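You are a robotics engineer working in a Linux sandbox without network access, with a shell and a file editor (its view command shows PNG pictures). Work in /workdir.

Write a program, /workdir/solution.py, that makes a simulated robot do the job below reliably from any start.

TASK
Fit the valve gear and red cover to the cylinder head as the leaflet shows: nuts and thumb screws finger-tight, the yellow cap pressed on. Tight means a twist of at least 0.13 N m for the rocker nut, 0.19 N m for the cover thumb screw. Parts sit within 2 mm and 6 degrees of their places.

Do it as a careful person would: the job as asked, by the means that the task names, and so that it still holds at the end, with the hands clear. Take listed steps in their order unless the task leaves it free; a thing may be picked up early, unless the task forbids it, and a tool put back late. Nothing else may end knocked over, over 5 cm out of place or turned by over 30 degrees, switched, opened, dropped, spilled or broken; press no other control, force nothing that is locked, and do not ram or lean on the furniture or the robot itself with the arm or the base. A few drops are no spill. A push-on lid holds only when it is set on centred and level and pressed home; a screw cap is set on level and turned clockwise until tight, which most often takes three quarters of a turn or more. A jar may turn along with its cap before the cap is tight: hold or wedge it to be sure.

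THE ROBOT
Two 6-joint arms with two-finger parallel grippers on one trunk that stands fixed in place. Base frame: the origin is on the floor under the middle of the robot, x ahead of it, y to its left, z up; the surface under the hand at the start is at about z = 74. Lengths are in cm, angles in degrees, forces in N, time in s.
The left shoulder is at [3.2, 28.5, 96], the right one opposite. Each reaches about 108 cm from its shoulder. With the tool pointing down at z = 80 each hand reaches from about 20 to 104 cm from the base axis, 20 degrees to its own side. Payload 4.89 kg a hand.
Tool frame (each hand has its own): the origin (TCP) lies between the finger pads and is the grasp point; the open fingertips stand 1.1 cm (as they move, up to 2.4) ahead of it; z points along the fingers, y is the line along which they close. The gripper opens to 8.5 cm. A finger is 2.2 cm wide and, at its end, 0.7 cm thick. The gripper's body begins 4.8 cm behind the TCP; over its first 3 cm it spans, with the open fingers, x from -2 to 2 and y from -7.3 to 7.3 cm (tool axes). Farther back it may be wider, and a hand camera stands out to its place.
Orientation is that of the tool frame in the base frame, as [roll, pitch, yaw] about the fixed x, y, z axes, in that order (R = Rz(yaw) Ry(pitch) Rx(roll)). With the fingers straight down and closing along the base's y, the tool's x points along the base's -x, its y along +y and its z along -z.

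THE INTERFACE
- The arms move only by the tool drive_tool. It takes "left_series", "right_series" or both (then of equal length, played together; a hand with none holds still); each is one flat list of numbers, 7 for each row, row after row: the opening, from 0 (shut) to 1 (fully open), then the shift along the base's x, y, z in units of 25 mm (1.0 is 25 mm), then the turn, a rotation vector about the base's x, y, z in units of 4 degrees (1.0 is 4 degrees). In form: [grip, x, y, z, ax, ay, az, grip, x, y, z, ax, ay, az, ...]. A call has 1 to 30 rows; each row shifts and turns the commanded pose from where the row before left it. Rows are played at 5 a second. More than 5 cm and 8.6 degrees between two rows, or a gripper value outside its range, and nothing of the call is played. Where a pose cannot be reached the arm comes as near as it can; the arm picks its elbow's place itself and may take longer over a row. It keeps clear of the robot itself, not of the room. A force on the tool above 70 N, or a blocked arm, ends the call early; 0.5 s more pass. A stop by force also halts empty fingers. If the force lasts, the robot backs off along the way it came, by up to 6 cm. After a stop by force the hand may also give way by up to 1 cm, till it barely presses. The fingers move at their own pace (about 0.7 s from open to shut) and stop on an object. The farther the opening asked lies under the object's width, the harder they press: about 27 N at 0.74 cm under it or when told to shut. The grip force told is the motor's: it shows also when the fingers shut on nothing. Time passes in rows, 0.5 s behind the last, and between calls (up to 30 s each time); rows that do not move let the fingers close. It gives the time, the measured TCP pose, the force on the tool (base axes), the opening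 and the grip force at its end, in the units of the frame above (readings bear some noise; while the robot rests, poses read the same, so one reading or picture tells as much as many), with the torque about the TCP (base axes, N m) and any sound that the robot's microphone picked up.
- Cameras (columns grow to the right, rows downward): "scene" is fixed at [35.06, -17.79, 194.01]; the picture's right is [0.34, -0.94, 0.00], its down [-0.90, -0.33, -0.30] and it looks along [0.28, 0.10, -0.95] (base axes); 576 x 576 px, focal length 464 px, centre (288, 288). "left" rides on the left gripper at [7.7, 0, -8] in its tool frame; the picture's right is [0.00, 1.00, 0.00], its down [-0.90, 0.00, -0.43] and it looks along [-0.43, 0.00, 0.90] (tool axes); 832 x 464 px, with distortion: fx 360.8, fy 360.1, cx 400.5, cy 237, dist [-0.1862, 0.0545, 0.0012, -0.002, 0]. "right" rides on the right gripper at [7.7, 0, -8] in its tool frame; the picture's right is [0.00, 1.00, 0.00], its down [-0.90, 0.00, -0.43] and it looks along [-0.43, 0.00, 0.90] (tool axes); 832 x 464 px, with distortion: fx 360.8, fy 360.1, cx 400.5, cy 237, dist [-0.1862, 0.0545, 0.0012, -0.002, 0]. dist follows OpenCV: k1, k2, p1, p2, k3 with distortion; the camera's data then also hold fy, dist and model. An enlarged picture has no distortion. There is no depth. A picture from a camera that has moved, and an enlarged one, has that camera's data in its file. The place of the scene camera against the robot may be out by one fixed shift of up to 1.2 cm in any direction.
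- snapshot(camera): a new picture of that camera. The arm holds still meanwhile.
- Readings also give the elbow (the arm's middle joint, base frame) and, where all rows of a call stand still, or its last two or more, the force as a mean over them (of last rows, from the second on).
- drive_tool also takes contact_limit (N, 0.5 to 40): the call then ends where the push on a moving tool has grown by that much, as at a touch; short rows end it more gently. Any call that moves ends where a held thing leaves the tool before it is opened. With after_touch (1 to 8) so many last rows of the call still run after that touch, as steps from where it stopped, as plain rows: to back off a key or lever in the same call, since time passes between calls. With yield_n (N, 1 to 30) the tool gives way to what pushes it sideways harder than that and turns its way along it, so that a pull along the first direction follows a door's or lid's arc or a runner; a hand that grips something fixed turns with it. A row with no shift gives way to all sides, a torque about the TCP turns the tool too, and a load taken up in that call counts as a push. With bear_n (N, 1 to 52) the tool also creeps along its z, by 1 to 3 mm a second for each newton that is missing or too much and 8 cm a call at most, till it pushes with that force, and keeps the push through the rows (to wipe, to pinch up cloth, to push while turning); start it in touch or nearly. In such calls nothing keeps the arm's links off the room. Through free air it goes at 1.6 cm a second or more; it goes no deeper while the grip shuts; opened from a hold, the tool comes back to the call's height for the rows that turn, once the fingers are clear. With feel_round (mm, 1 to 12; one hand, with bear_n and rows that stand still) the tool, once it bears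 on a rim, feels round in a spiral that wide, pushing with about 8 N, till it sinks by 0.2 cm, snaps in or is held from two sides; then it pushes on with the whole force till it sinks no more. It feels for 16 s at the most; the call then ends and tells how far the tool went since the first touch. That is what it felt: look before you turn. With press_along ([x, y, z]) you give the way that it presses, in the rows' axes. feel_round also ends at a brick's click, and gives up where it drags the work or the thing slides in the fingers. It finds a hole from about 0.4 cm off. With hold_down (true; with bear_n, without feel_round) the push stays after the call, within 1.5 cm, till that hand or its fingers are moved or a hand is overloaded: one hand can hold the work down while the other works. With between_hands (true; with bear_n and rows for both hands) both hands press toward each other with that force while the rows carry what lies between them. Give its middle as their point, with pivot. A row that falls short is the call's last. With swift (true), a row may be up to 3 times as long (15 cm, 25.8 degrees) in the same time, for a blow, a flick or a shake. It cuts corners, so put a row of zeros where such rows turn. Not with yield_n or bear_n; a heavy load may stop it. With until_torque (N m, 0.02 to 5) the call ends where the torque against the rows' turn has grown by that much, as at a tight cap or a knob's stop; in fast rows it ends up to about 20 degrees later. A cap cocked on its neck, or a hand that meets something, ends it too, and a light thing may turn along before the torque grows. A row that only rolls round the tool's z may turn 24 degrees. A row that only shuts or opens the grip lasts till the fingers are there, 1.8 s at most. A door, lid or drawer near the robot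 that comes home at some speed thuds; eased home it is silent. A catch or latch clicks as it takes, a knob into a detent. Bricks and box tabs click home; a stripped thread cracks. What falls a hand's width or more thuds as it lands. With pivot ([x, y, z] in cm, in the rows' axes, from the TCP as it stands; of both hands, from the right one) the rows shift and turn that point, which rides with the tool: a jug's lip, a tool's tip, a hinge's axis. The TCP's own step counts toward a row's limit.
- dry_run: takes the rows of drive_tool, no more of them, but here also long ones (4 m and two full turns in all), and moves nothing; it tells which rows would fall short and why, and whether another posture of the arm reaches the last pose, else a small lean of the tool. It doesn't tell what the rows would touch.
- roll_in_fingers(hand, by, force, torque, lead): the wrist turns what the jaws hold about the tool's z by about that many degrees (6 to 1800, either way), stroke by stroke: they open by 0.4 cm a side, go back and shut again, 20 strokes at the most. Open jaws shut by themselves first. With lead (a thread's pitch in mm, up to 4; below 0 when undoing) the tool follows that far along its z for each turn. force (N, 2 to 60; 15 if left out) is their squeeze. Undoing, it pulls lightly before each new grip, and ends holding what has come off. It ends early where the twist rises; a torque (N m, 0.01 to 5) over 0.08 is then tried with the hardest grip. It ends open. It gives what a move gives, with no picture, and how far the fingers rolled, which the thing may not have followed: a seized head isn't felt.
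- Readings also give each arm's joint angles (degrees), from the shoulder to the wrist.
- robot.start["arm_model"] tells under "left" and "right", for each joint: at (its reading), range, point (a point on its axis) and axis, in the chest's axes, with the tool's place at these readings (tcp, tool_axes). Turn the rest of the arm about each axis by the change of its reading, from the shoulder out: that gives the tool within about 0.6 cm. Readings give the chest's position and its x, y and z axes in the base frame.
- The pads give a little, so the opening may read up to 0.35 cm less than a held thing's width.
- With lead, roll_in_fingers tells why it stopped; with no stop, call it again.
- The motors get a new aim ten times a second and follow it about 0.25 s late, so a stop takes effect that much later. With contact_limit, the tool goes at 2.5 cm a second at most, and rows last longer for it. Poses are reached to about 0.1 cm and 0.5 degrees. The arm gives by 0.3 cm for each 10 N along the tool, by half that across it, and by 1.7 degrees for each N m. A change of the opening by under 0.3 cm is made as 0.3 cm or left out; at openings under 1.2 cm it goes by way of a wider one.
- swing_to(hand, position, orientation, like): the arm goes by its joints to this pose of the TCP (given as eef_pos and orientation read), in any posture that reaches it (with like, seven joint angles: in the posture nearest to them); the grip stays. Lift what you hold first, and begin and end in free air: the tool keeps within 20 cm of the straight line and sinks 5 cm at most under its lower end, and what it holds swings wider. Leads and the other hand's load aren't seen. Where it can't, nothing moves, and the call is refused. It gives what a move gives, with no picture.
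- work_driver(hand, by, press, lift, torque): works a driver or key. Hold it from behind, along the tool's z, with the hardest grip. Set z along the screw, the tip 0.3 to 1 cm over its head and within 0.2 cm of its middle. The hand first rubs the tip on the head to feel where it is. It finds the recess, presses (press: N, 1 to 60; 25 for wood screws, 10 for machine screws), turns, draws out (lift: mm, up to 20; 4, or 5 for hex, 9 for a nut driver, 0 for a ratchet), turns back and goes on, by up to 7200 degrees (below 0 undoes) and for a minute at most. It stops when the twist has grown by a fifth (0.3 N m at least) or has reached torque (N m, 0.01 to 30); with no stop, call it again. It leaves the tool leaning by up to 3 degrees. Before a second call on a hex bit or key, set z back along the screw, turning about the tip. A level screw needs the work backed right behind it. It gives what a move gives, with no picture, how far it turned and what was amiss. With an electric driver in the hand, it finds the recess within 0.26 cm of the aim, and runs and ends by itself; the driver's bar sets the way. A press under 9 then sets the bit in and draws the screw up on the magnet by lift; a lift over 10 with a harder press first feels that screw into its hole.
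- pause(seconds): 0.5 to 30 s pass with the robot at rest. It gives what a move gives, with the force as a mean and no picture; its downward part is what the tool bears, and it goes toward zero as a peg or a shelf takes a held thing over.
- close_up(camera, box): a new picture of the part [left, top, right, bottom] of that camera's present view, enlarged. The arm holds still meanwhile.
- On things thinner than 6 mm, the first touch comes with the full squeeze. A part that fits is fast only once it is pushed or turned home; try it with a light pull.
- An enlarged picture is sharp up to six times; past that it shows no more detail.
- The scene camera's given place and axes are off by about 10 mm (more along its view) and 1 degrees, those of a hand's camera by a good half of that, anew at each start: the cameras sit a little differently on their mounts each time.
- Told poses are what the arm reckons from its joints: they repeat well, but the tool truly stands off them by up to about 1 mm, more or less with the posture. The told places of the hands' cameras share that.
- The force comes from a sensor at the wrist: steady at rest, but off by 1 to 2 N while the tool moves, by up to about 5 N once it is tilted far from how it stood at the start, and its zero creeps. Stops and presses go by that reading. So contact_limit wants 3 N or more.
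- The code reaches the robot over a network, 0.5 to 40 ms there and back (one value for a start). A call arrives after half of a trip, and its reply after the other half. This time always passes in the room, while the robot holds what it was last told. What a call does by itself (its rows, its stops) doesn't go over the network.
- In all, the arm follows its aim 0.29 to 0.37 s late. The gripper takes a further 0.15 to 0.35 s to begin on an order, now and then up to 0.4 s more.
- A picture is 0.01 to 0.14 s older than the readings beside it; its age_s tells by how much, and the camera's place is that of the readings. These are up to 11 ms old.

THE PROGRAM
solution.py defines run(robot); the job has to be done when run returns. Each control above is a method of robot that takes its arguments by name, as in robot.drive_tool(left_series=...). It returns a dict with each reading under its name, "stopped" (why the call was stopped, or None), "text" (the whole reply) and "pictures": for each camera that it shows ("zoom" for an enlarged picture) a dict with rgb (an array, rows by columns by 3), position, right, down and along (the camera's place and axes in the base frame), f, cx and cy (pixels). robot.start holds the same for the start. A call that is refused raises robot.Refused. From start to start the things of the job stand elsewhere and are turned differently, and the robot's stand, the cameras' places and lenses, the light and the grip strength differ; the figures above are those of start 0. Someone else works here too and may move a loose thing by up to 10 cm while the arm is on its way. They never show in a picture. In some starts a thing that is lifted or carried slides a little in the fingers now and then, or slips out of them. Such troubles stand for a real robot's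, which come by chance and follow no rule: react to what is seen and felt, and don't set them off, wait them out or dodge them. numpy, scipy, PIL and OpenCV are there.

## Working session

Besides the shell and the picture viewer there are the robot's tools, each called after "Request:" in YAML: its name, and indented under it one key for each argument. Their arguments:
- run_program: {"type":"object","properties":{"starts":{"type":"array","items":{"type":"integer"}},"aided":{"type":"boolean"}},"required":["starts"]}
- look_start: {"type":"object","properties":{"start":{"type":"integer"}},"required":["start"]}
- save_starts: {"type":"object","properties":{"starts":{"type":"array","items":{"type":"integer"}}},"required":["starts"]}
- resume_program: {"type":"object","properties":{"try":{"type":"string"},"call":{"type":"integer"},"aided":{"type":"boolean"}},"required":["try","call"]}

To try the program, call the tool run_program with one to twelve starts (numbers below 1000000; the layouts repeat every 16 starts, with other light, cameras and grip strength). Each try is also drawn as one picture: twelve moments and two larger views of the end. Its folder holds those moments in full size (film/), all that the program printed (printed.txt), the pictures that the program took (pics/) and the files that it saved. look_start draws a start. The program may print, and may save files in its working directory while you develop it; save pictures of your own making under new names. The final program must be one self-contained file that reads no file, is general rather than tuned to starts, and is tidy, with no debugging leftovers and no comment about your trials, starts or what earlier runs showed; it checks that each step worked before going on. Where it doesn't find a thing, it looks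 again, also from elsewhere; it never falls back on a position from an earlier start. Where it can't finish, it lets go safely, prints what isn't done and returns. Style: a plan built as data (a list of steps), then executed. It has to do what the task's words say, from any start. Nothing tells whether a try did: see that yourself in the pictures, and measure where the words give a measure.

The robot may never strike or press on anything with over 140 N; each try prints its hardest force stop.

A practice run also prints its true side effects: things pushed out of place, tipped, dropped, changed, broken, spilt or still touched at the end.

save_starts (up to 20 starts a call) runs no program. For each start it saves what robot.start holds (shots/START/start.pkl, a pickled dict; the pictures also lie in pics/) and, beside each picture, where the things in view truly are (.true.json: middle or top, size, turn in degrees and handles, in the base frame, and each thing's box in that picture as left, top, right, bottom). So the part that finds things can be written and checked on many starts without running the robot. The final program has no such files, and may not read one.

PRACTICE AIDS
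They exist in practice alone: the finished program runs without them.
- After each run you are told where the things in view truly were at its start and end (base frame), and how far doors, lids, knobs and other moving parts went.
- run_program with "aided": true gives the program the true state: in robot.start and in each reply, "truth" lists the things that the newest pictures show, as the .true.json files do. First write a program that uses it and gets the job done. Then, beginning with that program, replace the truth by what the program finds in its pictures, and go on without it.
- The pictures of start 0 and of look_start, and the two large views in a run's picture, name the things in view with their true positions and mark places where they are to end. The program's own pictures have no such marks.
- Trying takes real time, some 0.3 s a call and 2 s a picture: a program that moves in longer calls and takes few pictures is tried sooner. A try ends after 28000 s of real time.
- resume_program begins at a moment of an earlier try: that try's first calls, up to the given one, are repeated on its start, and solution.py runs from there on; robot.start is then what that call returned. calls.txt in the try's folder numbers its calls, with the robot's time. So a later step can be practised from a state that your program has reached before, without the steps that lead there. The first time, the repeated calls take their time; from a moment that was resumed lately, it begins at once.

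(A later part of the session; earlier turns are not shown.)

View /workdir/view/a.png

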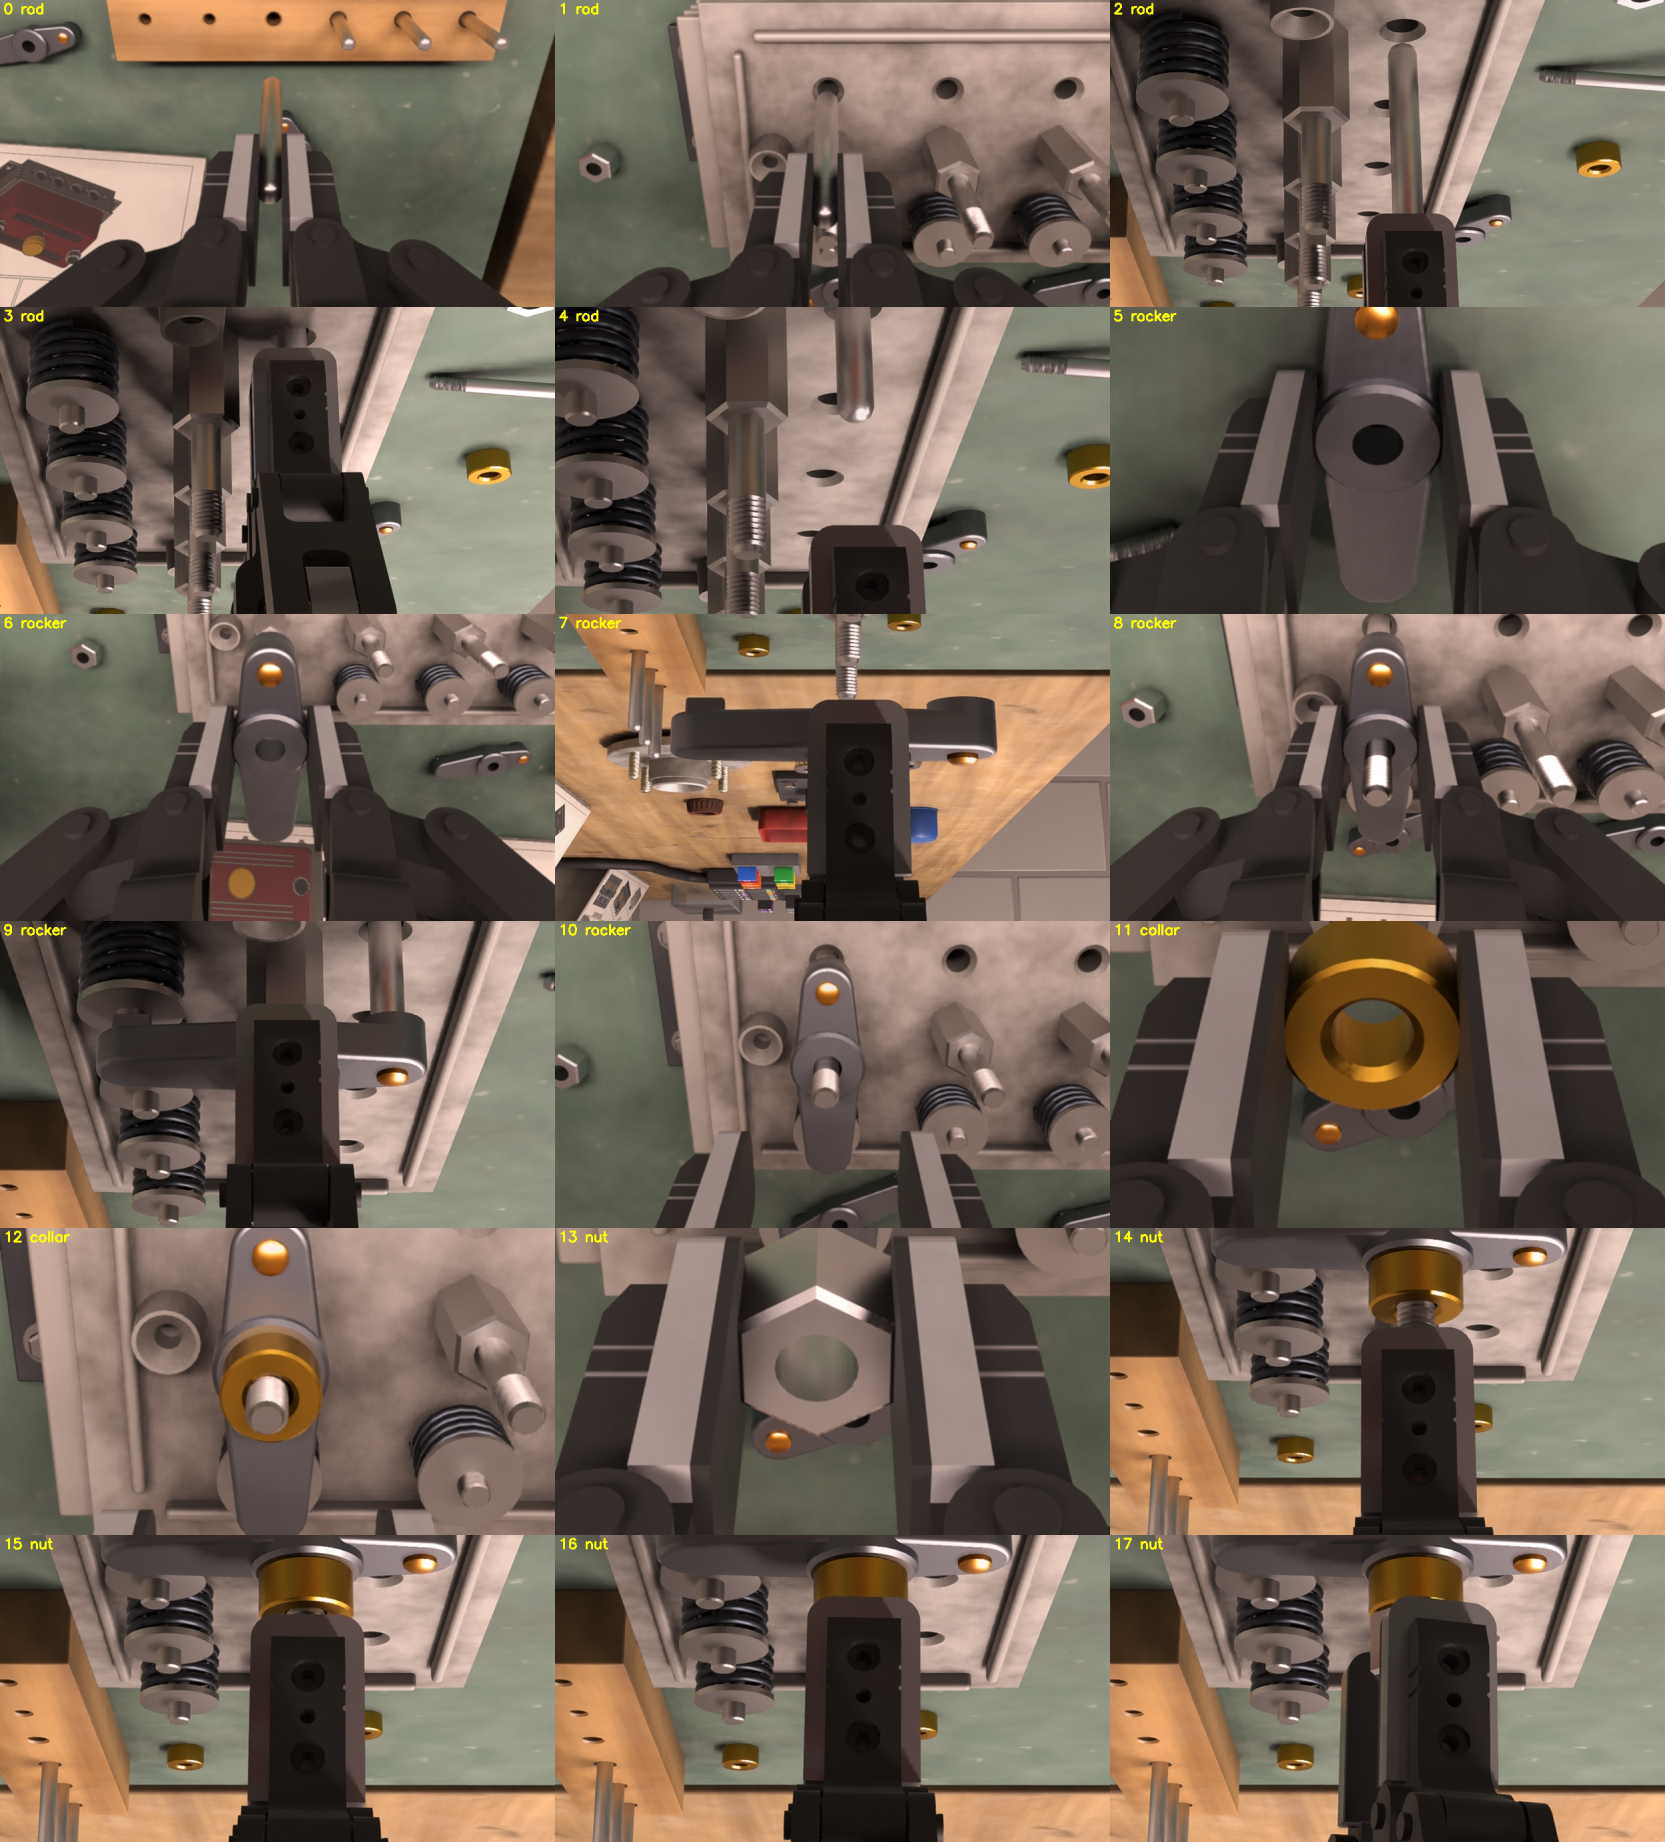

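```bash
cd /workdir; ls; ls dev runs shots | head -100; cat dev/base0.py
```

```text
dev
pics
runs
shots
solution.py
start0
view
dev:
base0.py
e1.py
e2.py
e3.py
e4.py
e5.py
e6.py
fit0.py
geo0.py
kin.py
mont.py
sheet.py
t1.py
t2.py
t3.py
t4.py
t5.py
t6.py
t7.py
tr.py
tr2.py

runs:
002_start0
003_start2
004_start2
006_start2
007_start2
008_start18
008_start2
009_start2
010_start2

shots:
0
1
10
11
12
13
14
15
16
17
18
19
2
20
21
22
23
24
25
26
27
28
29
3
30
31
35
4
40
42
5
58
6
7
8
9
import numpy as np, pickle, time, cv2
from scipy.spatial.transform import Rotation as Rot
np.set_printoptions(precision=3,suppress=True,linewidth=200)
DOWN=np.diag([-1.,1,-1])
def Rz(d): return Rot.from_euler('z',d,degrees=True).as_matrix()
def Ry(d): return Rot.from_euler('y',d,degrees=True).as_matrix()
def Rx(d): return Rot.from_euler('x',d,degrees=True).as_matrix()
def tool(yaw,pitch=0,roll=0): return Rz(yaw)@Ry(pitch)@Rx(roll)@DOWN
LOG=[]
class Arm:
    def __init__(s,robot,side):
        s.r=robot; s.side=side; s.grip=1.0 if robot.start[side+'_finger_force']<5 else 0.0; s.take(robot.start); s.a=s.ang()
    def take(s,rep):
        s.rep=rep
        s.p=np.array(rep[s.side+'_eef_pos'],float)
        s.R=Rot.from_euler('xyz',rep[s.side+'_orientation'],degrees=True).as_matrix()
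        s.F=np.array(rep[s.side+'_wrist_force']); s.M=np.array(rep[s.side+'_moment']); s.w=rep[s.side+'_grip_width']; s.ff=rep[s.side+'_finger_force']
        s.q=rep[s.side+'_joint angles']
        return rep
    def ang(s):
        a=Rot.from_matrix(s.R@DOWN).as_euler('ZYX',degrees=True)
        th=-s.q[0] if s.side=='left' else s.q[0]
        est=th+(s.q[6] if s.side=='left' else -s.q[6])
        a[0]=est+(a[0]-est+180)%360-180
        return a
    def say(s,tag=''):
        print(f"{tag} t={s.rep['time_s']} p={s.p} a={s.ang()} F={s.F} M={s.M} w={s.w} ff={s.ff} stop={s.rep['stopped']}")
    def rows(s,rows,**k):
        return s.take(s.r.drive_tool(**{s.side+'_series':[float(v) for r in rows for v in r]},**k))
    def move(s,p,a=None,step=4.0,turn=8.0,rest=2,**k):
        a0=s.a; a=a0 if a is None else np.array((list(np.atleast_1d(a))+[0,0])[:3],float)
        s.a=a
        d=np.round(np.array(p,float)-s.p,1)
        n=int(max(1,np.ceil(np.linalg.norm(d)/step),np.ceil(np.linalg.norm(a-a0)/turn)))
        rows=[]
        for i in range(n):
            w=Rot.from_matrix(tool(*(a0+(a-a0)*(i+1)/n))@tool(*(a0+(a-a0)*i/n)).T).as_rotvec(degrees=True)
            rows.append([s.grip,*(d/n/2.5),*(w/4)])
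        rows+=[[s.grip,0,0,0,0,0,0]]*rest
        for i in range(0,len(rows),30):
            rep=s.rows(rows[i:i+30],**k)
            if rep['stopped']: break
        return rep
    def jaw(s,w):
        s.grip=float(np.clip(w/8.5,0,1)); return s.rows([[s.grip,0,0,0,0,0,0]])
    def snap(s,tag=''):
        rep=s.r.snapshot(camera=s.side); pic=rep['pictures'][s.side]
        LOG.append(dict(tag=tag,side=s.side,p=s.p,R=s.R,q=s.q,w=s.w,pic=pic)); return pic
    def zoom(s,box,tag='',cam=None):
        rep=s.r.close_up(camera=cam or s.side,box=[float(b) for b in box]); pic=rep['pictures']['zoom']
        LOG.append(dict(tag=tag,side=s.side,p=s.p,R=s.R,q=s.q,w=s.w,pic=pic,box=box)); return pic
    def pix(s,P):
        c=s.R.T@(np.array(P,float)-s.p)-np.array([7.7,0,-8]); 
        x=c[1]; y=c@[-.9036,0,-.4284]; z=c@[-.4284,0,.9036]; x/=z; y/=z
        r2=x*x+y*y; k=1-.1862*r2+.0545*r2*r2
        return np.array([400.5+360.8*x*k,237+360.1*y*k]),z
    def zoom_at(s,P,size,tag=''):
        c,z=s.pix(P); h=max(38.7,min(231,size/2*360/z)); w=h*832/464
        c=np.clip(c,[w,h],[832-w,464-h])
        return s.zoom([c[0]-w,c[1]-h,c[0]+w,c[1]+h],tag)
    def aim(s,P,dist,yaw,pitch=0,roll=0,v=0.0):
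        R=tool(yaw,pitch,roll); al=R@np.array([-.4284,0,.9036])+v*(R@np.array([-.9036,0,-.4284])); al/=np.linalg.norm(al)
        return s.move(np.array(P)-dist*al-R@np.array([7.7,0,-8]),(yaw,pitch,roll))
def down(A,dz,lim=5,step=.2,tag='down'):
    n=int(np.ceil(abs(dz)/step)); rep=None
    for i in range(0,n,28):
        rep=A.rows([[A.grip,0,0,-dz/n/2.5,0,0,0]]*min(28,n-i),contact_limit=lim)
        if rep['stopped']: break
    A.say(tag); extra(rep); return rep
def extra(rep):
    for l in rep['text'].split('\n'):
        if not l.startswith(('left','right','chest','time_s')): print('    >',l)
def save(): pickle.dump(LOG,open('log.pkl','wb'))
```

```bash
cd /workdir; cat dev/geo0.py dev/fit0.py dev/e6.py dev/sheet.py
```

```text
import numpy as np,cv2,pickle
from scipy.spatial.transform import Rotation as Rot
from scipy.optimize import least_squares
from scipy.ndimage import map_coordinates
np.set_printoptions(precision=3,suppress=True,linewidth=200)
def cam(pic,corr=np.zeros(6)):
    A=np.array([pic['right'],pic['down'],pic['along']],float).T
    U,_,V=np.linalg.svd(A);A=U@V
    return np.array(pic['position'])+A@corr[:3],A@Rot.from_rotvec(corr[3:],degrees=True).as_matrix()
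def proj(pic,P,corr=np.zeros(6)):
    o,A=cam(pic,corr);c=(np.asarray(P)-o)@A
    return c[...,:2]/c[...,2:]*pic['f']+[pic['cx'],pic['cy']]
def ray(pic,u,corr=np.zeros(6)):
    o,A=cam(pic,corr);d=A@np.array([(u[0]-pic['cx'])/pic['f'],(u[1]-pic['cy'])/pic['f'],1]);return o,d/np.linalg.norm(d)
def tri(obs,corr=np.zeros(6)):
    M=np.zeros((3,3));b=np.zeros(3)
    for pic,u in obs:
        o,d=ray(pic,u,corr);Q=np.eye(3)-np.outer(d,d);M+=Q;b+=Q@o
    return np.linalg.solve(M,b)
def plane(pic,u,z,corr=np.zeros(6)):
    o,d=ray(pic,u,corr);return o+d*(z-o[2])/d[2]
from geo0 import *
def ring(c,r,n=24,a0=0,a1=360):
    t=np.radians(a0+(a1-a0)*(np.arange(n)+.5)/n)
    return np.c_[c[0]+r*np.cos(t),c[1]+r*np.sin(t),np.full(n,c[2]),-np.sin(t),np.cos(t),0*t]
def seg(a,b,n=12):
    a=np.array(a,float);b=np.array(b,float);t=(np.arange(n)[:,None]+.5)/n
    return np.c_[a+(b-a)*t,np.tile((b-a)/np.linalg.norm(b-a),(n,1))]
def place(M,p,R): return np.c_[M[:,:3]@R.T+p,M[:,3:]@R.T]
def Rz(d): return Rot.from_euler('z',d,degrees=True).as_matrix()
def img(pic):
    if 'fl' not in pic: pic['fl']=cv2.GaussianBlur(pic['rgb'].astype(np.float32),(0,0),0.8)
    return pic['fl']
def edges(pic,u,n,reach):
    s=np.arange(-reach-1,reach+1.01,.5);t=np.c_[-n[:,1],n[:,0]];I=img(pic);prof=0
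    for k in(-2,0,2):
        q=(u[:,None]+k*t[:,None]+s[None,:,None]*n[:,None]).astype(np.float32)
        prof=prof+cv2.remap(I,q[...,0],q[...,1],cv2.INTER_LINEAR,borderMode=cv2.BORDER_REPLICATE)/3
    g=np.linalg.norm(prof[:,2:]-prof[:,:-2],axis=2);s=s[1:-1]
    pk=(g[:,1:-1]>=g[:,:-2])&(g[:,1:-1]>g[:,2:])
    sc=np.where(pk,g[:,1:-1],0)*np.exp(-.5*(s[1:-1]/reach)**2*2)
    j=sc.argmax(1)+1;i=np.arange(len(u));a,b,c=g[i,j-1],g[i,j],g[i,j+1]
    off=s[j]+.25*(a-c)/np.minimum(a-2*b+c,-1e-6)
    H,W=I.shape[:2];ok=(sc.max(1)>0)&(u[:,0]>3)&(u[:,0]<W-4)&(u[:,1]>3)&(u[:,1]<H-4)
    return np.where(ok,off,0),np.where(ok,b,0)
def fit(model,x0,reaches,prior=None,eps=1e-3):
    x=np.array(x0,float)
    def pr(x): return [(pic,proj(pic,M[:,:3],c),proj(pic,M[:,:3]+.01*M[:,3:],c)) for pic,c,M in model(x)]
    for reach in reaches:
        U=[];N=[];O=[];G=[]
        for pic,u,v in pr(x):
            t=v-u;t/=np.linalg.norm(t,axis=1)[:,None];n=np.c_[t[:,1],-t[:,0]]
            o,g=edges(pic,u,n,reach);U.append(u);N.append(n);O.append(o);G.append(g)
        U,N,O,G=map(np.concatenate,(U,N,O,G))
        J=np.array([((np.concatenate([u for _,u,_ in pr(x+eps*e)])-U)*N).sum(1)/eps for e in np.eye(len(x))]).T
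        w0=np.clip(G/15,0,1)**2;d=np.zeros(len(x))
        for c in (reach,reach/2,reach/3,reach/3):
            w=w0/(1+((O-J@d)/max(c,.5))**2)**2
            A=J.T@(J*w[:,None])+1e-3*np.eye(len(x));b=J.T@(w*O)
            if prior is not None: A+=np.diag(1/prior**2);b+=(x0-x)/prior**2
            d=np.linalg.solve(A,b)
        x+=d
    return x,O-J@d,G
def draw(pic,M,c=np.zeros(6),k=1,im=None,col=(0,255,0)):
    if im is None: im=cv2.resize(pic['rgb'][:,:,::-1],None,fx=k,fy=k,interpolation=cv2.INTER_CUBIC)
    for u in proj(pic,M[:,:3],c): cv2.circle(im,tuple(np.round(((u+.5)*k-.5)*16).astype(int)),12,col,-1,cv2.LINE_AA,4)
    return im
def headmodel():
    M=[]
    for k in(-1.5,-.5,.5,1.5):
        y=k*4.8
        M+=[ring([-2.8,y,0],.635),ring([-2.8,y,-.19],.428,16),ring([-.4,y,5.84],.34,16),ring([3.2,y,2.165],1.255,32),ring([3.2,y,2.67],.313,12)]
    for s in(-1,1):
        M+=[ring([0,s*9.6,1.21],.805),ring([0,s*9.6,1.21],.683),ring([0,s*9.6,.81],.307,12),seg([s*6.403,-11,0],[s*6.403,11,0],40),seg([-6,s*12,0],[6,s*12,0],24)]
    return np.vstack(M)
def run(robot):
    L=Arm(robot,'left'); R=Arm(robot,'right')
    R.move([55,-22,108],90); R.move([67,-22,95],(90,-45,0)); R.say()
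    H=np.array([66.97,1.99,79.76])
    def inhand(tag,size=5,dz=1.5): L.zoom_at(L.p+L.R@[0,0,dz],size,tag)
    def side(tag,P,size=8): R.zoom_at(P,size,tag)
    hole=H+[-2.8,-7.2,0]; stud=H+[-.4,-7.2,5.85]
    # rod
    L.move([78,29,92],0); L.jaw(3); L.move([78,29,82.3]); L.jaw(0); L.say('rod grip')
    L.move([78,29,94]); L.say('lifted'); inhand('rod',9,3.5)
    L.move([hole[0],hole[1],94]); L.move([hole[0],hole[1],88.0]); L.say(); inhand('rod',9,4.5); side('rod',hole+[0,0,3])
    down(L,5.6); side('rod',hole+[0,0,3]); L.jaw(2); L.say('open'); L.move(L.p+[0,0,5]); side('rod',hole+[0,0,3],5)
    # rocker
    L.move([L.p[0],L.p[1],92]); L.move([58.12,23.8,92],53); L.jaw(3.6); L.move([58.12,23.8,76.6]); L.say(); L.jaw(0); L.say('rocker grip'); inhand('rocker')
    L.move([58.12,23.8,92]); L.move([stud[0],stud[1],92],0); inhand('rocker',8); side('rocker',L.p-[0,0,2],7)
    L.move([stud[0],stud[1],88.8]); down(L,4.5); inhand('rocker',8); side('rocker',hole+[2,0,3],7); L.jaw(3.4); L.move(L.p+[0,0,6]); L.zoom_at(stud-[0,0,2],9,'rocker')
    # collar
    L.move([L.p[0],L.p[1],92]); L.move([52.97,15.59,92],0); L.jaw(3.2); L.move([52.97,15.59,76.55]); L.jaw(0); L.say('collar grip')
    L.move([52.97,15.59,92]); L.move([stud[0],stud[1],92],0); inhand('collar',3)
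    L.move([stud[0],stud[1],88.8]); down(L,3.5); L.jaw(3.0); L.move(L.p+[0,0,6]); L.zoom_at(stud-[0,0,2],6,'collar')
    # nut
    L.move([L.p[0],L.p[1],92]); L.move([48.23,14.57,92],-4); L.jaw(3.2); L.move([48.23,14.57,76.6]); L.jaw(0); L.say('nut grip')
    L.move([48.23,14.57,92]); L.move([stud[0],stud[1],92],0); inhand('nut',3)
    L.move([stud[0],stud[1],88.8]); down(L,2.5,step=.1); side('nut',stud,5)
    for i in range(3):
        rep=L.take(robot.roll_in_fingers(hand='left',by=1800,force=15,torque=0.17,lead=1.25)); L.say('roll'); extra(rep); side('nut',stud,5)
        if 'twist' in rep['text']: break
    save()
import sys,pickle,cv2,numpy as np,glob
def sheet(ims,out,cols=2,w=None):
    ims=[im if im.ndim==3 else cv2.cvtColor(im,cv2.COLOR_GRAY2BGR) for im in ims]
    if w: ims=[cv2.resize(im,(w,int(im.shape[0]*w/im.shape[1])),interpolation=cv2.INTER_AREA) for im in ims]
    H=max(i.shape[0] for i in ims);W=max(i.shape[1] for i in ims)
    rows=(len(ims)+cols-1)//cols
    S=np.zeros((rows*H,cols*W,3),np.uint8)
    for k,im in enumerate(ims): S[k//cols*H:k//cols*H+im.shape[0],k%cols*W:k%cols*W+im.shape[1]]=im
    cv2.imwrite(out,S)
if __name__=='__main__':
    L=pickle.load(open(sys.argv[1]+'/log.pkl','rb')); tags=sys.argv[3].split(',')
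    ims=[]
    for i,e in enumerate(L):
        if e['tag'] in tags or str(i) in tags:
            im=e['pic']['rgb'][:,:,::-1].copy(); cv2.putText(im,f"{i} {e['tag']}",(5,20),0,.7,(0,255,255),2); ims.append(im)
    sheet(ims,sys.argv[2],int(sys.argv[4]) if len(sys.argv)>4 else 2,int(sys.argv[5]) if len(sys.argv)>5 else None)
```

View /workdir/start0/pics/000_scene.png

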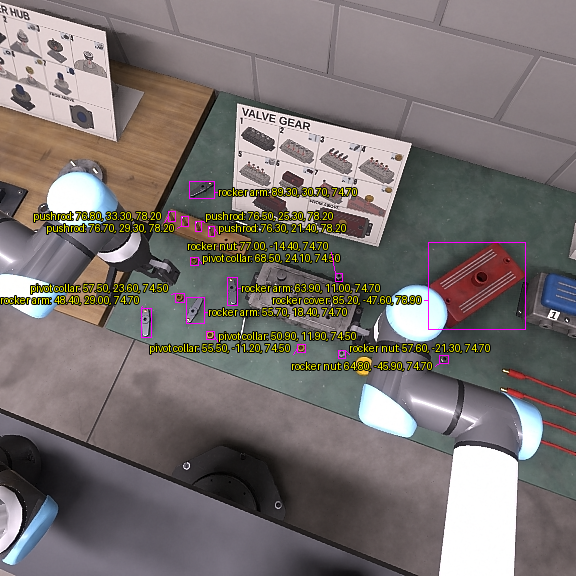

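```bash
cd /workdir; cat dev/kin.py; ls runs/010_start2 runs/010_start2/pics shots/2 shots/2/pics; cat runs/010_start2/printed.txt | head -50; cat runs/010_start2/calls.txt | tail -8; python3 -c "
import json
d=json.load(open('shots/2/pics/000_scene.true.json'))
print(json.dumps(d)[:2500])"
```

```text
import numpy as np, pickle
from scipy.spatial.transform import Rotation as Rot
for s in (0,1,5):
  d=pickle.load(open(f'shots/{s}/start.pkl','rb'))
  for side in('left','right'):
    m=d['arm_model'][side]
    P=np.array(m['point']);A=np.array(m['axis']);q=np.array(m['at']);t=np.array(m['tcp']);T=np.array(m['tool_axes']).T
    for i in range(7):
        if not A[i].any(): continue
        R=Rot.from_rotvec(A[i]*np.radians(-q[i])).as_matrix()
        for j in range(i+1,7): P[j]=P[i]+R@(P[j]-P[i]);A[j]=R@A[j]
        t=P[i]+R@(t-P[i]);T=R@T
    if s==0: print(side,'\n',P.round(2),'\n',A.round(3),'\n',T.round(3))
    print(t.round(2))
runs/010_start2:
calls.txt
film
film.png
log.pkl
pics
printed.txt
solution.py

runs/010_start2/pics:
000_left.json
000_left.png
000_right.json
000_right.png
000_scene.json
000_scene.png
010_zoom.json
010_zoom.png
014_zoom.json
014_zoom.png
015_zoom.json
015_zoom.png
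018_zoom.json
018_zoom.png
021_zoom.json
021_zoom.png
028_zoom.json
028_zoom.png
032_zoom.json
032_zoom.png
033_zoom.json
033_zoom.png
037_zoom.json
037_zoom.png
038_zoom.json
038_zoom.png
041_zoom.json
041_zoom.png
051_zoom.json
051_zoom.png
057_zoom.json
057_zoom.png
067_zoom.json
067_zoom.png
071_zoom.json
071_zoom.png
074_zoom.json
074_zoom.png
077_zoom.json
077_zoom.png
080_zoom.json
080_zoom.png

shots/2:
pics
start.pkl

shots/2/pics:
000_left.json
000_left.png
000_left.true.json
000_right.json
000_right.png
000_right.true.json
000_scene.json
000_scene.png
000_scene.true.json
 t=5.8 p=[ 66.98 -21.99  94.99] a=[ 90.2 -45.    0. ] F=[-0.3  1.4  0.1] M=[-0.13 -0.05 -0.06] w=8.51 ff=0.0 stop=None
rod grip t=13.5 p=[78.03 28.96 82.29] a=[ 0.  0. -0.] F=[0.  0.  0.3] M=[0.01 0.   0.  ] w=0.79 ff=32.0 stop=None
lifted t=15.1 p=[78.05 28.97 94.05] a=[ 0.  0. -0.] F=[-0.1  0.3 -0.5] M=[-0.05 -0.02 -0.02] w=0.79 ff=32.1 stop=None
 t=19.7 p=[64.22 -5.25 87.98] a=[ 0.  0. -0.] F=[-0.3  0.3 -0.3] M=[-0.04 -0.01  0.02] w=0.79 ff=31.3 stop=None
down t=25.8 p=[64.24 -5.26 83.08] a=[ 0.  0. -0.] F=[ 0.2 -0.1  0.5] M=[-0.01  0.    0.  ] w=0.79 ff=32.2 stop=stopped in row 27 (left hand): the force on the tool changed by as much as was asked; the commanded pose now lies on the row's line, as far along as the tool got
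    > stopped in row 27 (left hand): the force on the tool changed by as much as was asked; the commanded pose now lies on the row's line, as far along as the tool got
open t=27.1 p=[64.24 -5.26 83.08] a=[ 0.  0. -0.] F=[ 0.4 -0.2  0.5] M=[0.02 0.06 0.01] w=1.95 ff=0.0 stop=None
 t=35.7 p=[58.16 23.8  76.71] a=[53.1  0.1  0.1] F=[-0.2  0.1  0.2] M=[-0.01 -0.02  0.  ] w=3.63 ff=0.0 stop=None
rocker grip t=37.1 p=[58.16 23.79 76.72] a=[53.1  0.1  0.1] F=[-0.4  0.5  0.2] M=[-0.07 -0.04  0.  ] w=2.41 ff=31.8 stop=None
down t=48.0 p=[66.55 -5.2  84.98] a=[0.3 0.1 0.2] F=[-0.3  0.3  1. ] M=[-0.06 -0.03  0.01] w=2.41 ff=31.7 stop=stopped in row 22 (left hand): the force on the tool changed by as much as was asked; the commanded pose now lies on the row's line, as far along as the tool got
    > stopped in row 22 (left hand): the force on the tool changed by as much as was asked; the commanded pose now lies on the row's line, as far along as the tool got
collar grip t=59.7 p=[52.97 15.61 76.57] a=[ 0.2 -0.1  0. ] F=[-0.8  0.6  0.4] M=[-0.09 -0.12  0.01] w=1.95 ff=31.3 stop=None
down t=69.2 p=[66.55 -5.16 86.36] a=[ 0.2 -0.1  0. ] F=[-0.1 -0.1  0.5] M=[ 0.02 -0.03  0.  ] w=1.95 ff=32.2 stop=stopped in row 17 (left hand): the force on the tool changed by as much as was asked; the commanded pose now lies on the row's line, as far along as the tool got
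    > stopped in row 17 (left hand): the force on the tool changed by as much as was asked; the commanded pose now lies on the row's line, as far along as the tool got
nut grip t=80.0 p=[48.25 14.55 76.63] a=[-4.   0.  -0.1] F=[ 0.1 -0.1  0.5] M=[ 0.02  0.03 -0.01] w=1.68 ff=31.1 stop=None
down t=88.3 p=[66.53 -5.24 88.14] a=[ 0.  -0.1 -0. ] F=[-0.1  0.   0.8] M=[-0.02 -0.01 -0.01] w=1.68 ff=31.7 stop=stopped in row 11 (left hand): the force on the tool changed by as much as was asked; the commanded pose now lies on the row's line, as far along as the tool got
    > stopped in row 11 (left hand): the force on the tool changed by as much as was asked; the commanded pose now lies on the row's line, as far along as the tool got
roll t=151.8 p=[66.59 -5.24 87.87] a=[-179.7   -0.9    0.3] F=[-0.1  0.2  0.3] M=[-0.03  0.   -0.02] w=2.61 ff=0.0 stop=None
    > fingers rolled: 1080.0
    > strokes: 7
roll t=213.5 p=[66.56 -5.27 87.54] a=[-179.7   -1.1   -0.7] F=[-0.1  0.   0. ] M=[ 0.   -0.02 -0.01] w=2.61 ff=0.1 stop=None
    > fingers rolled: 900.0
    > strokes: 6
roll t=246.8 p=[66.59 -5.26 87.56] a=[-14.8   1.   -0.1] F=[-0.5 -0.2 -0.2] M=[ 0.02 -0.07 -0.02] w=2.64 ff=0.1 stop=the twist at the wrist rose to the torque asked for
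    > fingers rolled: 181.0
    > strokes: 4
    > stopped: the twist at the wrist rose to the torque asked for
57 88.3 s drive_tool
58 88.3 s close_up
59 151.8 s roll_in_fingers
60 151.8 s close_up
61 213.5 s roll_in_fingers
62 213.5 s close_up
63 246.8 s roll_in_fingers
64 246.8 s close_up
{"time_s": 0.0, "things": [{"name": "pushrod", "centre": [78.0, 41.0, 78.2], "size": [0.8, 0.8, 7.2], "yaw": -90.0, "tilt": 0, "foot_top_z": [74.6, 81.8], "box": [125, 249, 136, 261]}, {"name": "rocker arm", "centre": [80.5, 11.7, 74.7], "size": [2.4, 7.6, 1.5], "yaw": -167.0, "tilt": 0, "foot_top_z": [74.0, 75.5], "box": [264, 241, 301, 257]}, {"name": "pivot collar", "centre": [72.0, 41.1, 74.5], "size": [2.0, 2.0, 1.0], "yaw": 80.0, "tilt": 0, "foot_top_z": [74.0, 75.0], "box": [129, 286, 141, 297]}, {"name": "pushrod", "centre": [78.0, 37.0, 78.2], "size": [0.8, 0.8, 7.2], "yaw": -90.0, "tilt": 0, "foot_top_z": [74.6, 81.8], "box": [147, 249, 156, 260]}, {"name": "rocker arm", "centre": [89.7, 31.0, 74.7], "size": [2.4, 7.6, 1.5], "yaw": -65.0, "tilt": 0, "foot_top_z": [74.0, 75.5], "box": [179, 192, 199, 225]}, {"name": "pivot collar", "centre": [53.0, 15.6, 74.5], "size": [2.0, 2.0, 1.0], "yaw": -124.0, "tilt": 0, "foot_top_z": [74.0, 75.0], "box": [259, 381, 269, 392]}, {"name": "pushrod", "centre": [78.0, 33.0, 78.2], "size": [0.8, 0.8, 7.2], "yaw": -90.0, "tilt": 0, "foot_top_z": [74.6, 81.8], "box": [168, 248, 177, 260]}, {"name": "rocker arm", "centre": [58.5, 24.3, 74.7], "size": [2.4, 7.6, 1.5], "yaw": -37.0, "tilt": 0, "foot_top_z": [74.0, 75.5], "box": [202, 344, 235, 372]}, {"name": "pivot collar", "centre": [62.7, 35.3, 74.5], "size": [2.0, 2.0, 1.0], "yaw": 145.0, "tilt": 0, "foot_top_z": [74.0, 75.0], "box": [157, 332, 168, 343]}, {"name": "pushrod", "centre": [78.0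, 29.0, 78.2], "size": [0.8, 0.8, 7.2], "yaw": -90.0, "tilt": 0, "foot_top_z": [74.6, 81.8], "box": [189, 248, 197, 260]}, {"name": "rocker arm", "centre": [80.1, -4.0, 74.7], "size": [2.4, 7.6, 1.5], "yaw": 29.0, "tilt": 0, "foot_top_z": [74.0, 75.5], "box": [343, 238, 377, 261]}, {"name": "pivot collar", "centre": [52.6, -8.9, 74.5], "size": [2.0, 2.0, 1.0], "yaw": 53.0, "tilt": 0, "foot_top_z": [74.0, 75.0], "box": [388, 381, 399, 392]}, {"name": "rocker cover", "centre": [66.0, -35.1, 78.9], "size": [22.4, 11.6, 9.8], "yaw": -170.0, "tilt": 0, "foot_top_z": [74.0, 83.8], "box": [478, 246, 568, 377]}, {"name": "rocker nut", "centre": [48.3, 14.6, 74.7], "size": [1.7, 2.0, 1.4], "yaw": -34.0, "tilt": 0, "foot_top_z": [74.0, 75.4], "box": [265, 406, 274, 417]}, {"name": "rocker nut", "centre": [55.7, -4.0, 74.7], "size": [1.7, 2.0, 1.4], "yaw": -41.0, "tilt": 0, "foot_top_z": [74.0, 75.4], "box": [362, 365, 372, 375]}, {"name": "rocker nut", "centre": [55.6, 0.1, 74.7], "size
```

```bash
cd /workdir; ls view | head -80; python3 - <<'E'
import pickle
for r in ('004_start2','006_start2','009_start2'):
    L=pickle.load(open(f'runs/{r}/log.pkl','rb'))
    print(r,[(i,e['tag']) for i,e in enumerate(L)])
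E
cat dev/e3.py | head -40
```

```text
a.png
b.png
c.png
d.png
e.png
m0.png
m1.png
m2.png
m3.png
004_start2 [(0, 'head'), (1, 'headz'), (2, 'head'), (3, 'headz'), (4, 'head'), (5, 'headz'), (6, 'head'), (7, 'headz'), (8, 'head'), (9, 'headz'), (10, 'head'), (11, 'headz'), (12, 'head'), (13, 'headz'), (14, 'rocker'), (15, 'rocker'), (16, 'collar'), (17, 'collar'), (18, 'nut'), (19, 'nut'), (20, 'screw'), (21, 'screw'), (22, 'rod'), (23, 'rod')]
006_start2 [(0, 'headz'), (1, 'headz'), (2, 'headz'), (3, 'headz'), (4, 'headz'), (5, 'headz'), (6, 'headz'), (7, 'headz'), (8, 'rocker'), (9, 'rocker'), (10, 'rocker'), (11, 'collar'), (12, 'collar'), (13, 'collar'), (14, 'nut'), (15, 'nut'), (16, 'nut'), (17, 'screw'), (18, 'screw'), (19, 'screw'), (20, 'rod'), (21, 'rod'), (22, 'rod'), (23, 'cover'), (24, 'cover'), (25, 'cover'), (26, 'cap'), (27, 'cap'), (28, 'cap'), (29, 'fing'), (30, 'fing'), (31, 'fing'), (32, 'fing')]
009_start2 [(0, 'grip'), (1, 'grip'), (2, 'grip'), (3, 'grip'), (4, 'grip'), (5, 'grip'), (6, 'leaf'), (7, 'leaf')]
def run(robot):
    L=Arm(robot,'left'); R=Arm(robot,'right')
    rep=R.move([50,-50,108])
    L.move([62,2,96],0); L.say()
    def step(tag,d=(0,0,0),w=(0,0,0),n=1,**k):
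        for i in range(n):
            L.rows([[1,*(np.array(d)/2.5),*(np.array(w)/4)]],**k); print(tag,L.p,L.ang(),L.q,L.rep['time_s'])
    step('x+.02',(.02,0,0),n=12)
    step('y+.03',(0,.03,0),n=8)
    step('z-.03',(0,0,-.03),n=8)
    step('rx+.1',w=(.1,0,0),n=10)
    step('rz+.1',w=(0,0,.1),n=10)
    step('x+.33',(.33,0,0),n=5)
    step('y+.25',(0,.25,0),n=5)
    step('cl z-.25',(0,0,-.25),n=5,contact_limit=5)
    step('cl x.03',(0.03,0,0),n=6,contact_limit=5)
    step('yl x.03',(0.03,0,0),n=6,yield_n=5)
    save()
```

View /workdir/shots/2/pics/000_scene.png

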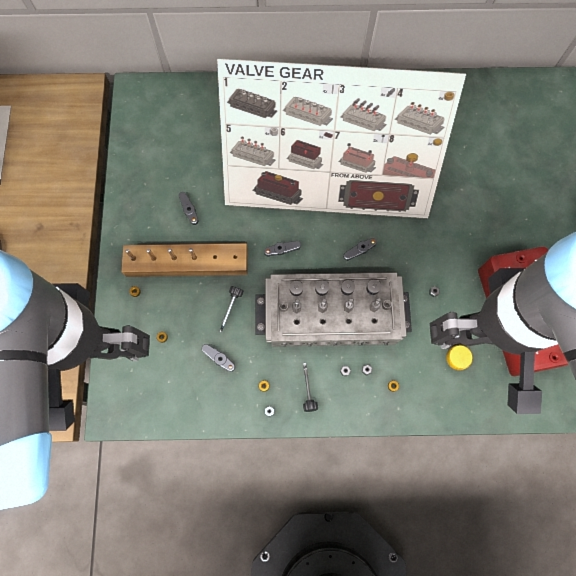

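```bash
cd /workdir; python3 dev/sheet.py runs/009_start2 view/a.png 6,7 2; python3 dev/sheet.py runs/006_start2 view/b.png 17,18,19,23,24,25,26,27,28 3 600; cat dev/e2.py
```

```text
def run(robot):
    t0=time.time()
    L=Arm(robot,'left'); R=Arm(robot,'right')
    rep=R.move([50,-50,108])
    for P,a in [([60,10,100],30),([66,2,96],-40)]:
        for i in range(4): L.move(P,a); L.say('rep')
        L.take(robot.pause(seconds=1)); L.say('pause')
    for i in range(4): L.rows([[1,0.02,0,0,0,0,0]]); L.say('x+.05')
    for i in range(4): L.rows([[1,-0.02,0,0,0,0,0]]); L.say('x-.05')
    for i in range(4): L.rows([[1,0,0,0,0,0,0]]); L.say('0')
    H=np.array([67,-1.5,81.])
    for yaw,pitch,roll,dist in [(0,0,0,28),(-90,0,0,28),(-170,0,0,28),(90,0,0,28),(0,-20,0,28),(0,0,25,28),(0,0,-25,28),(0,0,0,40)]:
        L.aim(H,dist,yaw,pitch,roll); L.say()
        L.take(robot.pause(seconds=.5))
        L.zoom_at(H,15,'headz')
    for nm,P in [('rocker',[58.5,24.3,75]),('collar',[53,15.6,74.5]),('nut',[48.3,14.6,74.7]),('screw',[68,21,75]),('rod',[78,29,79])]:
        for yaw,pitch,dist in [(0,-15,26),(0,20,26),(-90,-15,26)]:
            L.aim(P,dist,yaw,pitch); L.say(); L.zoom_at(P,11 if nm in('rocker','screw','rod') else 4,nm)
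    L.move([50,40,105],0)
    for nm,P in [('cover',[66,-35,82]),('cap',[58,-21,75])]:
        for yaw,pitch,dist in [(80,0,32),(80,20,32),(-10,-15,32)]:
            R.aim(P,dist,yaw,pitch); R.say(); R.zoom_at(P,20 if nm in('cover') else 6,nm)
    for w in (8.5,4,2,0): R.jaw(w); R.say(); R.snap('fing')
    print(time.time()-t0)
    save()
```

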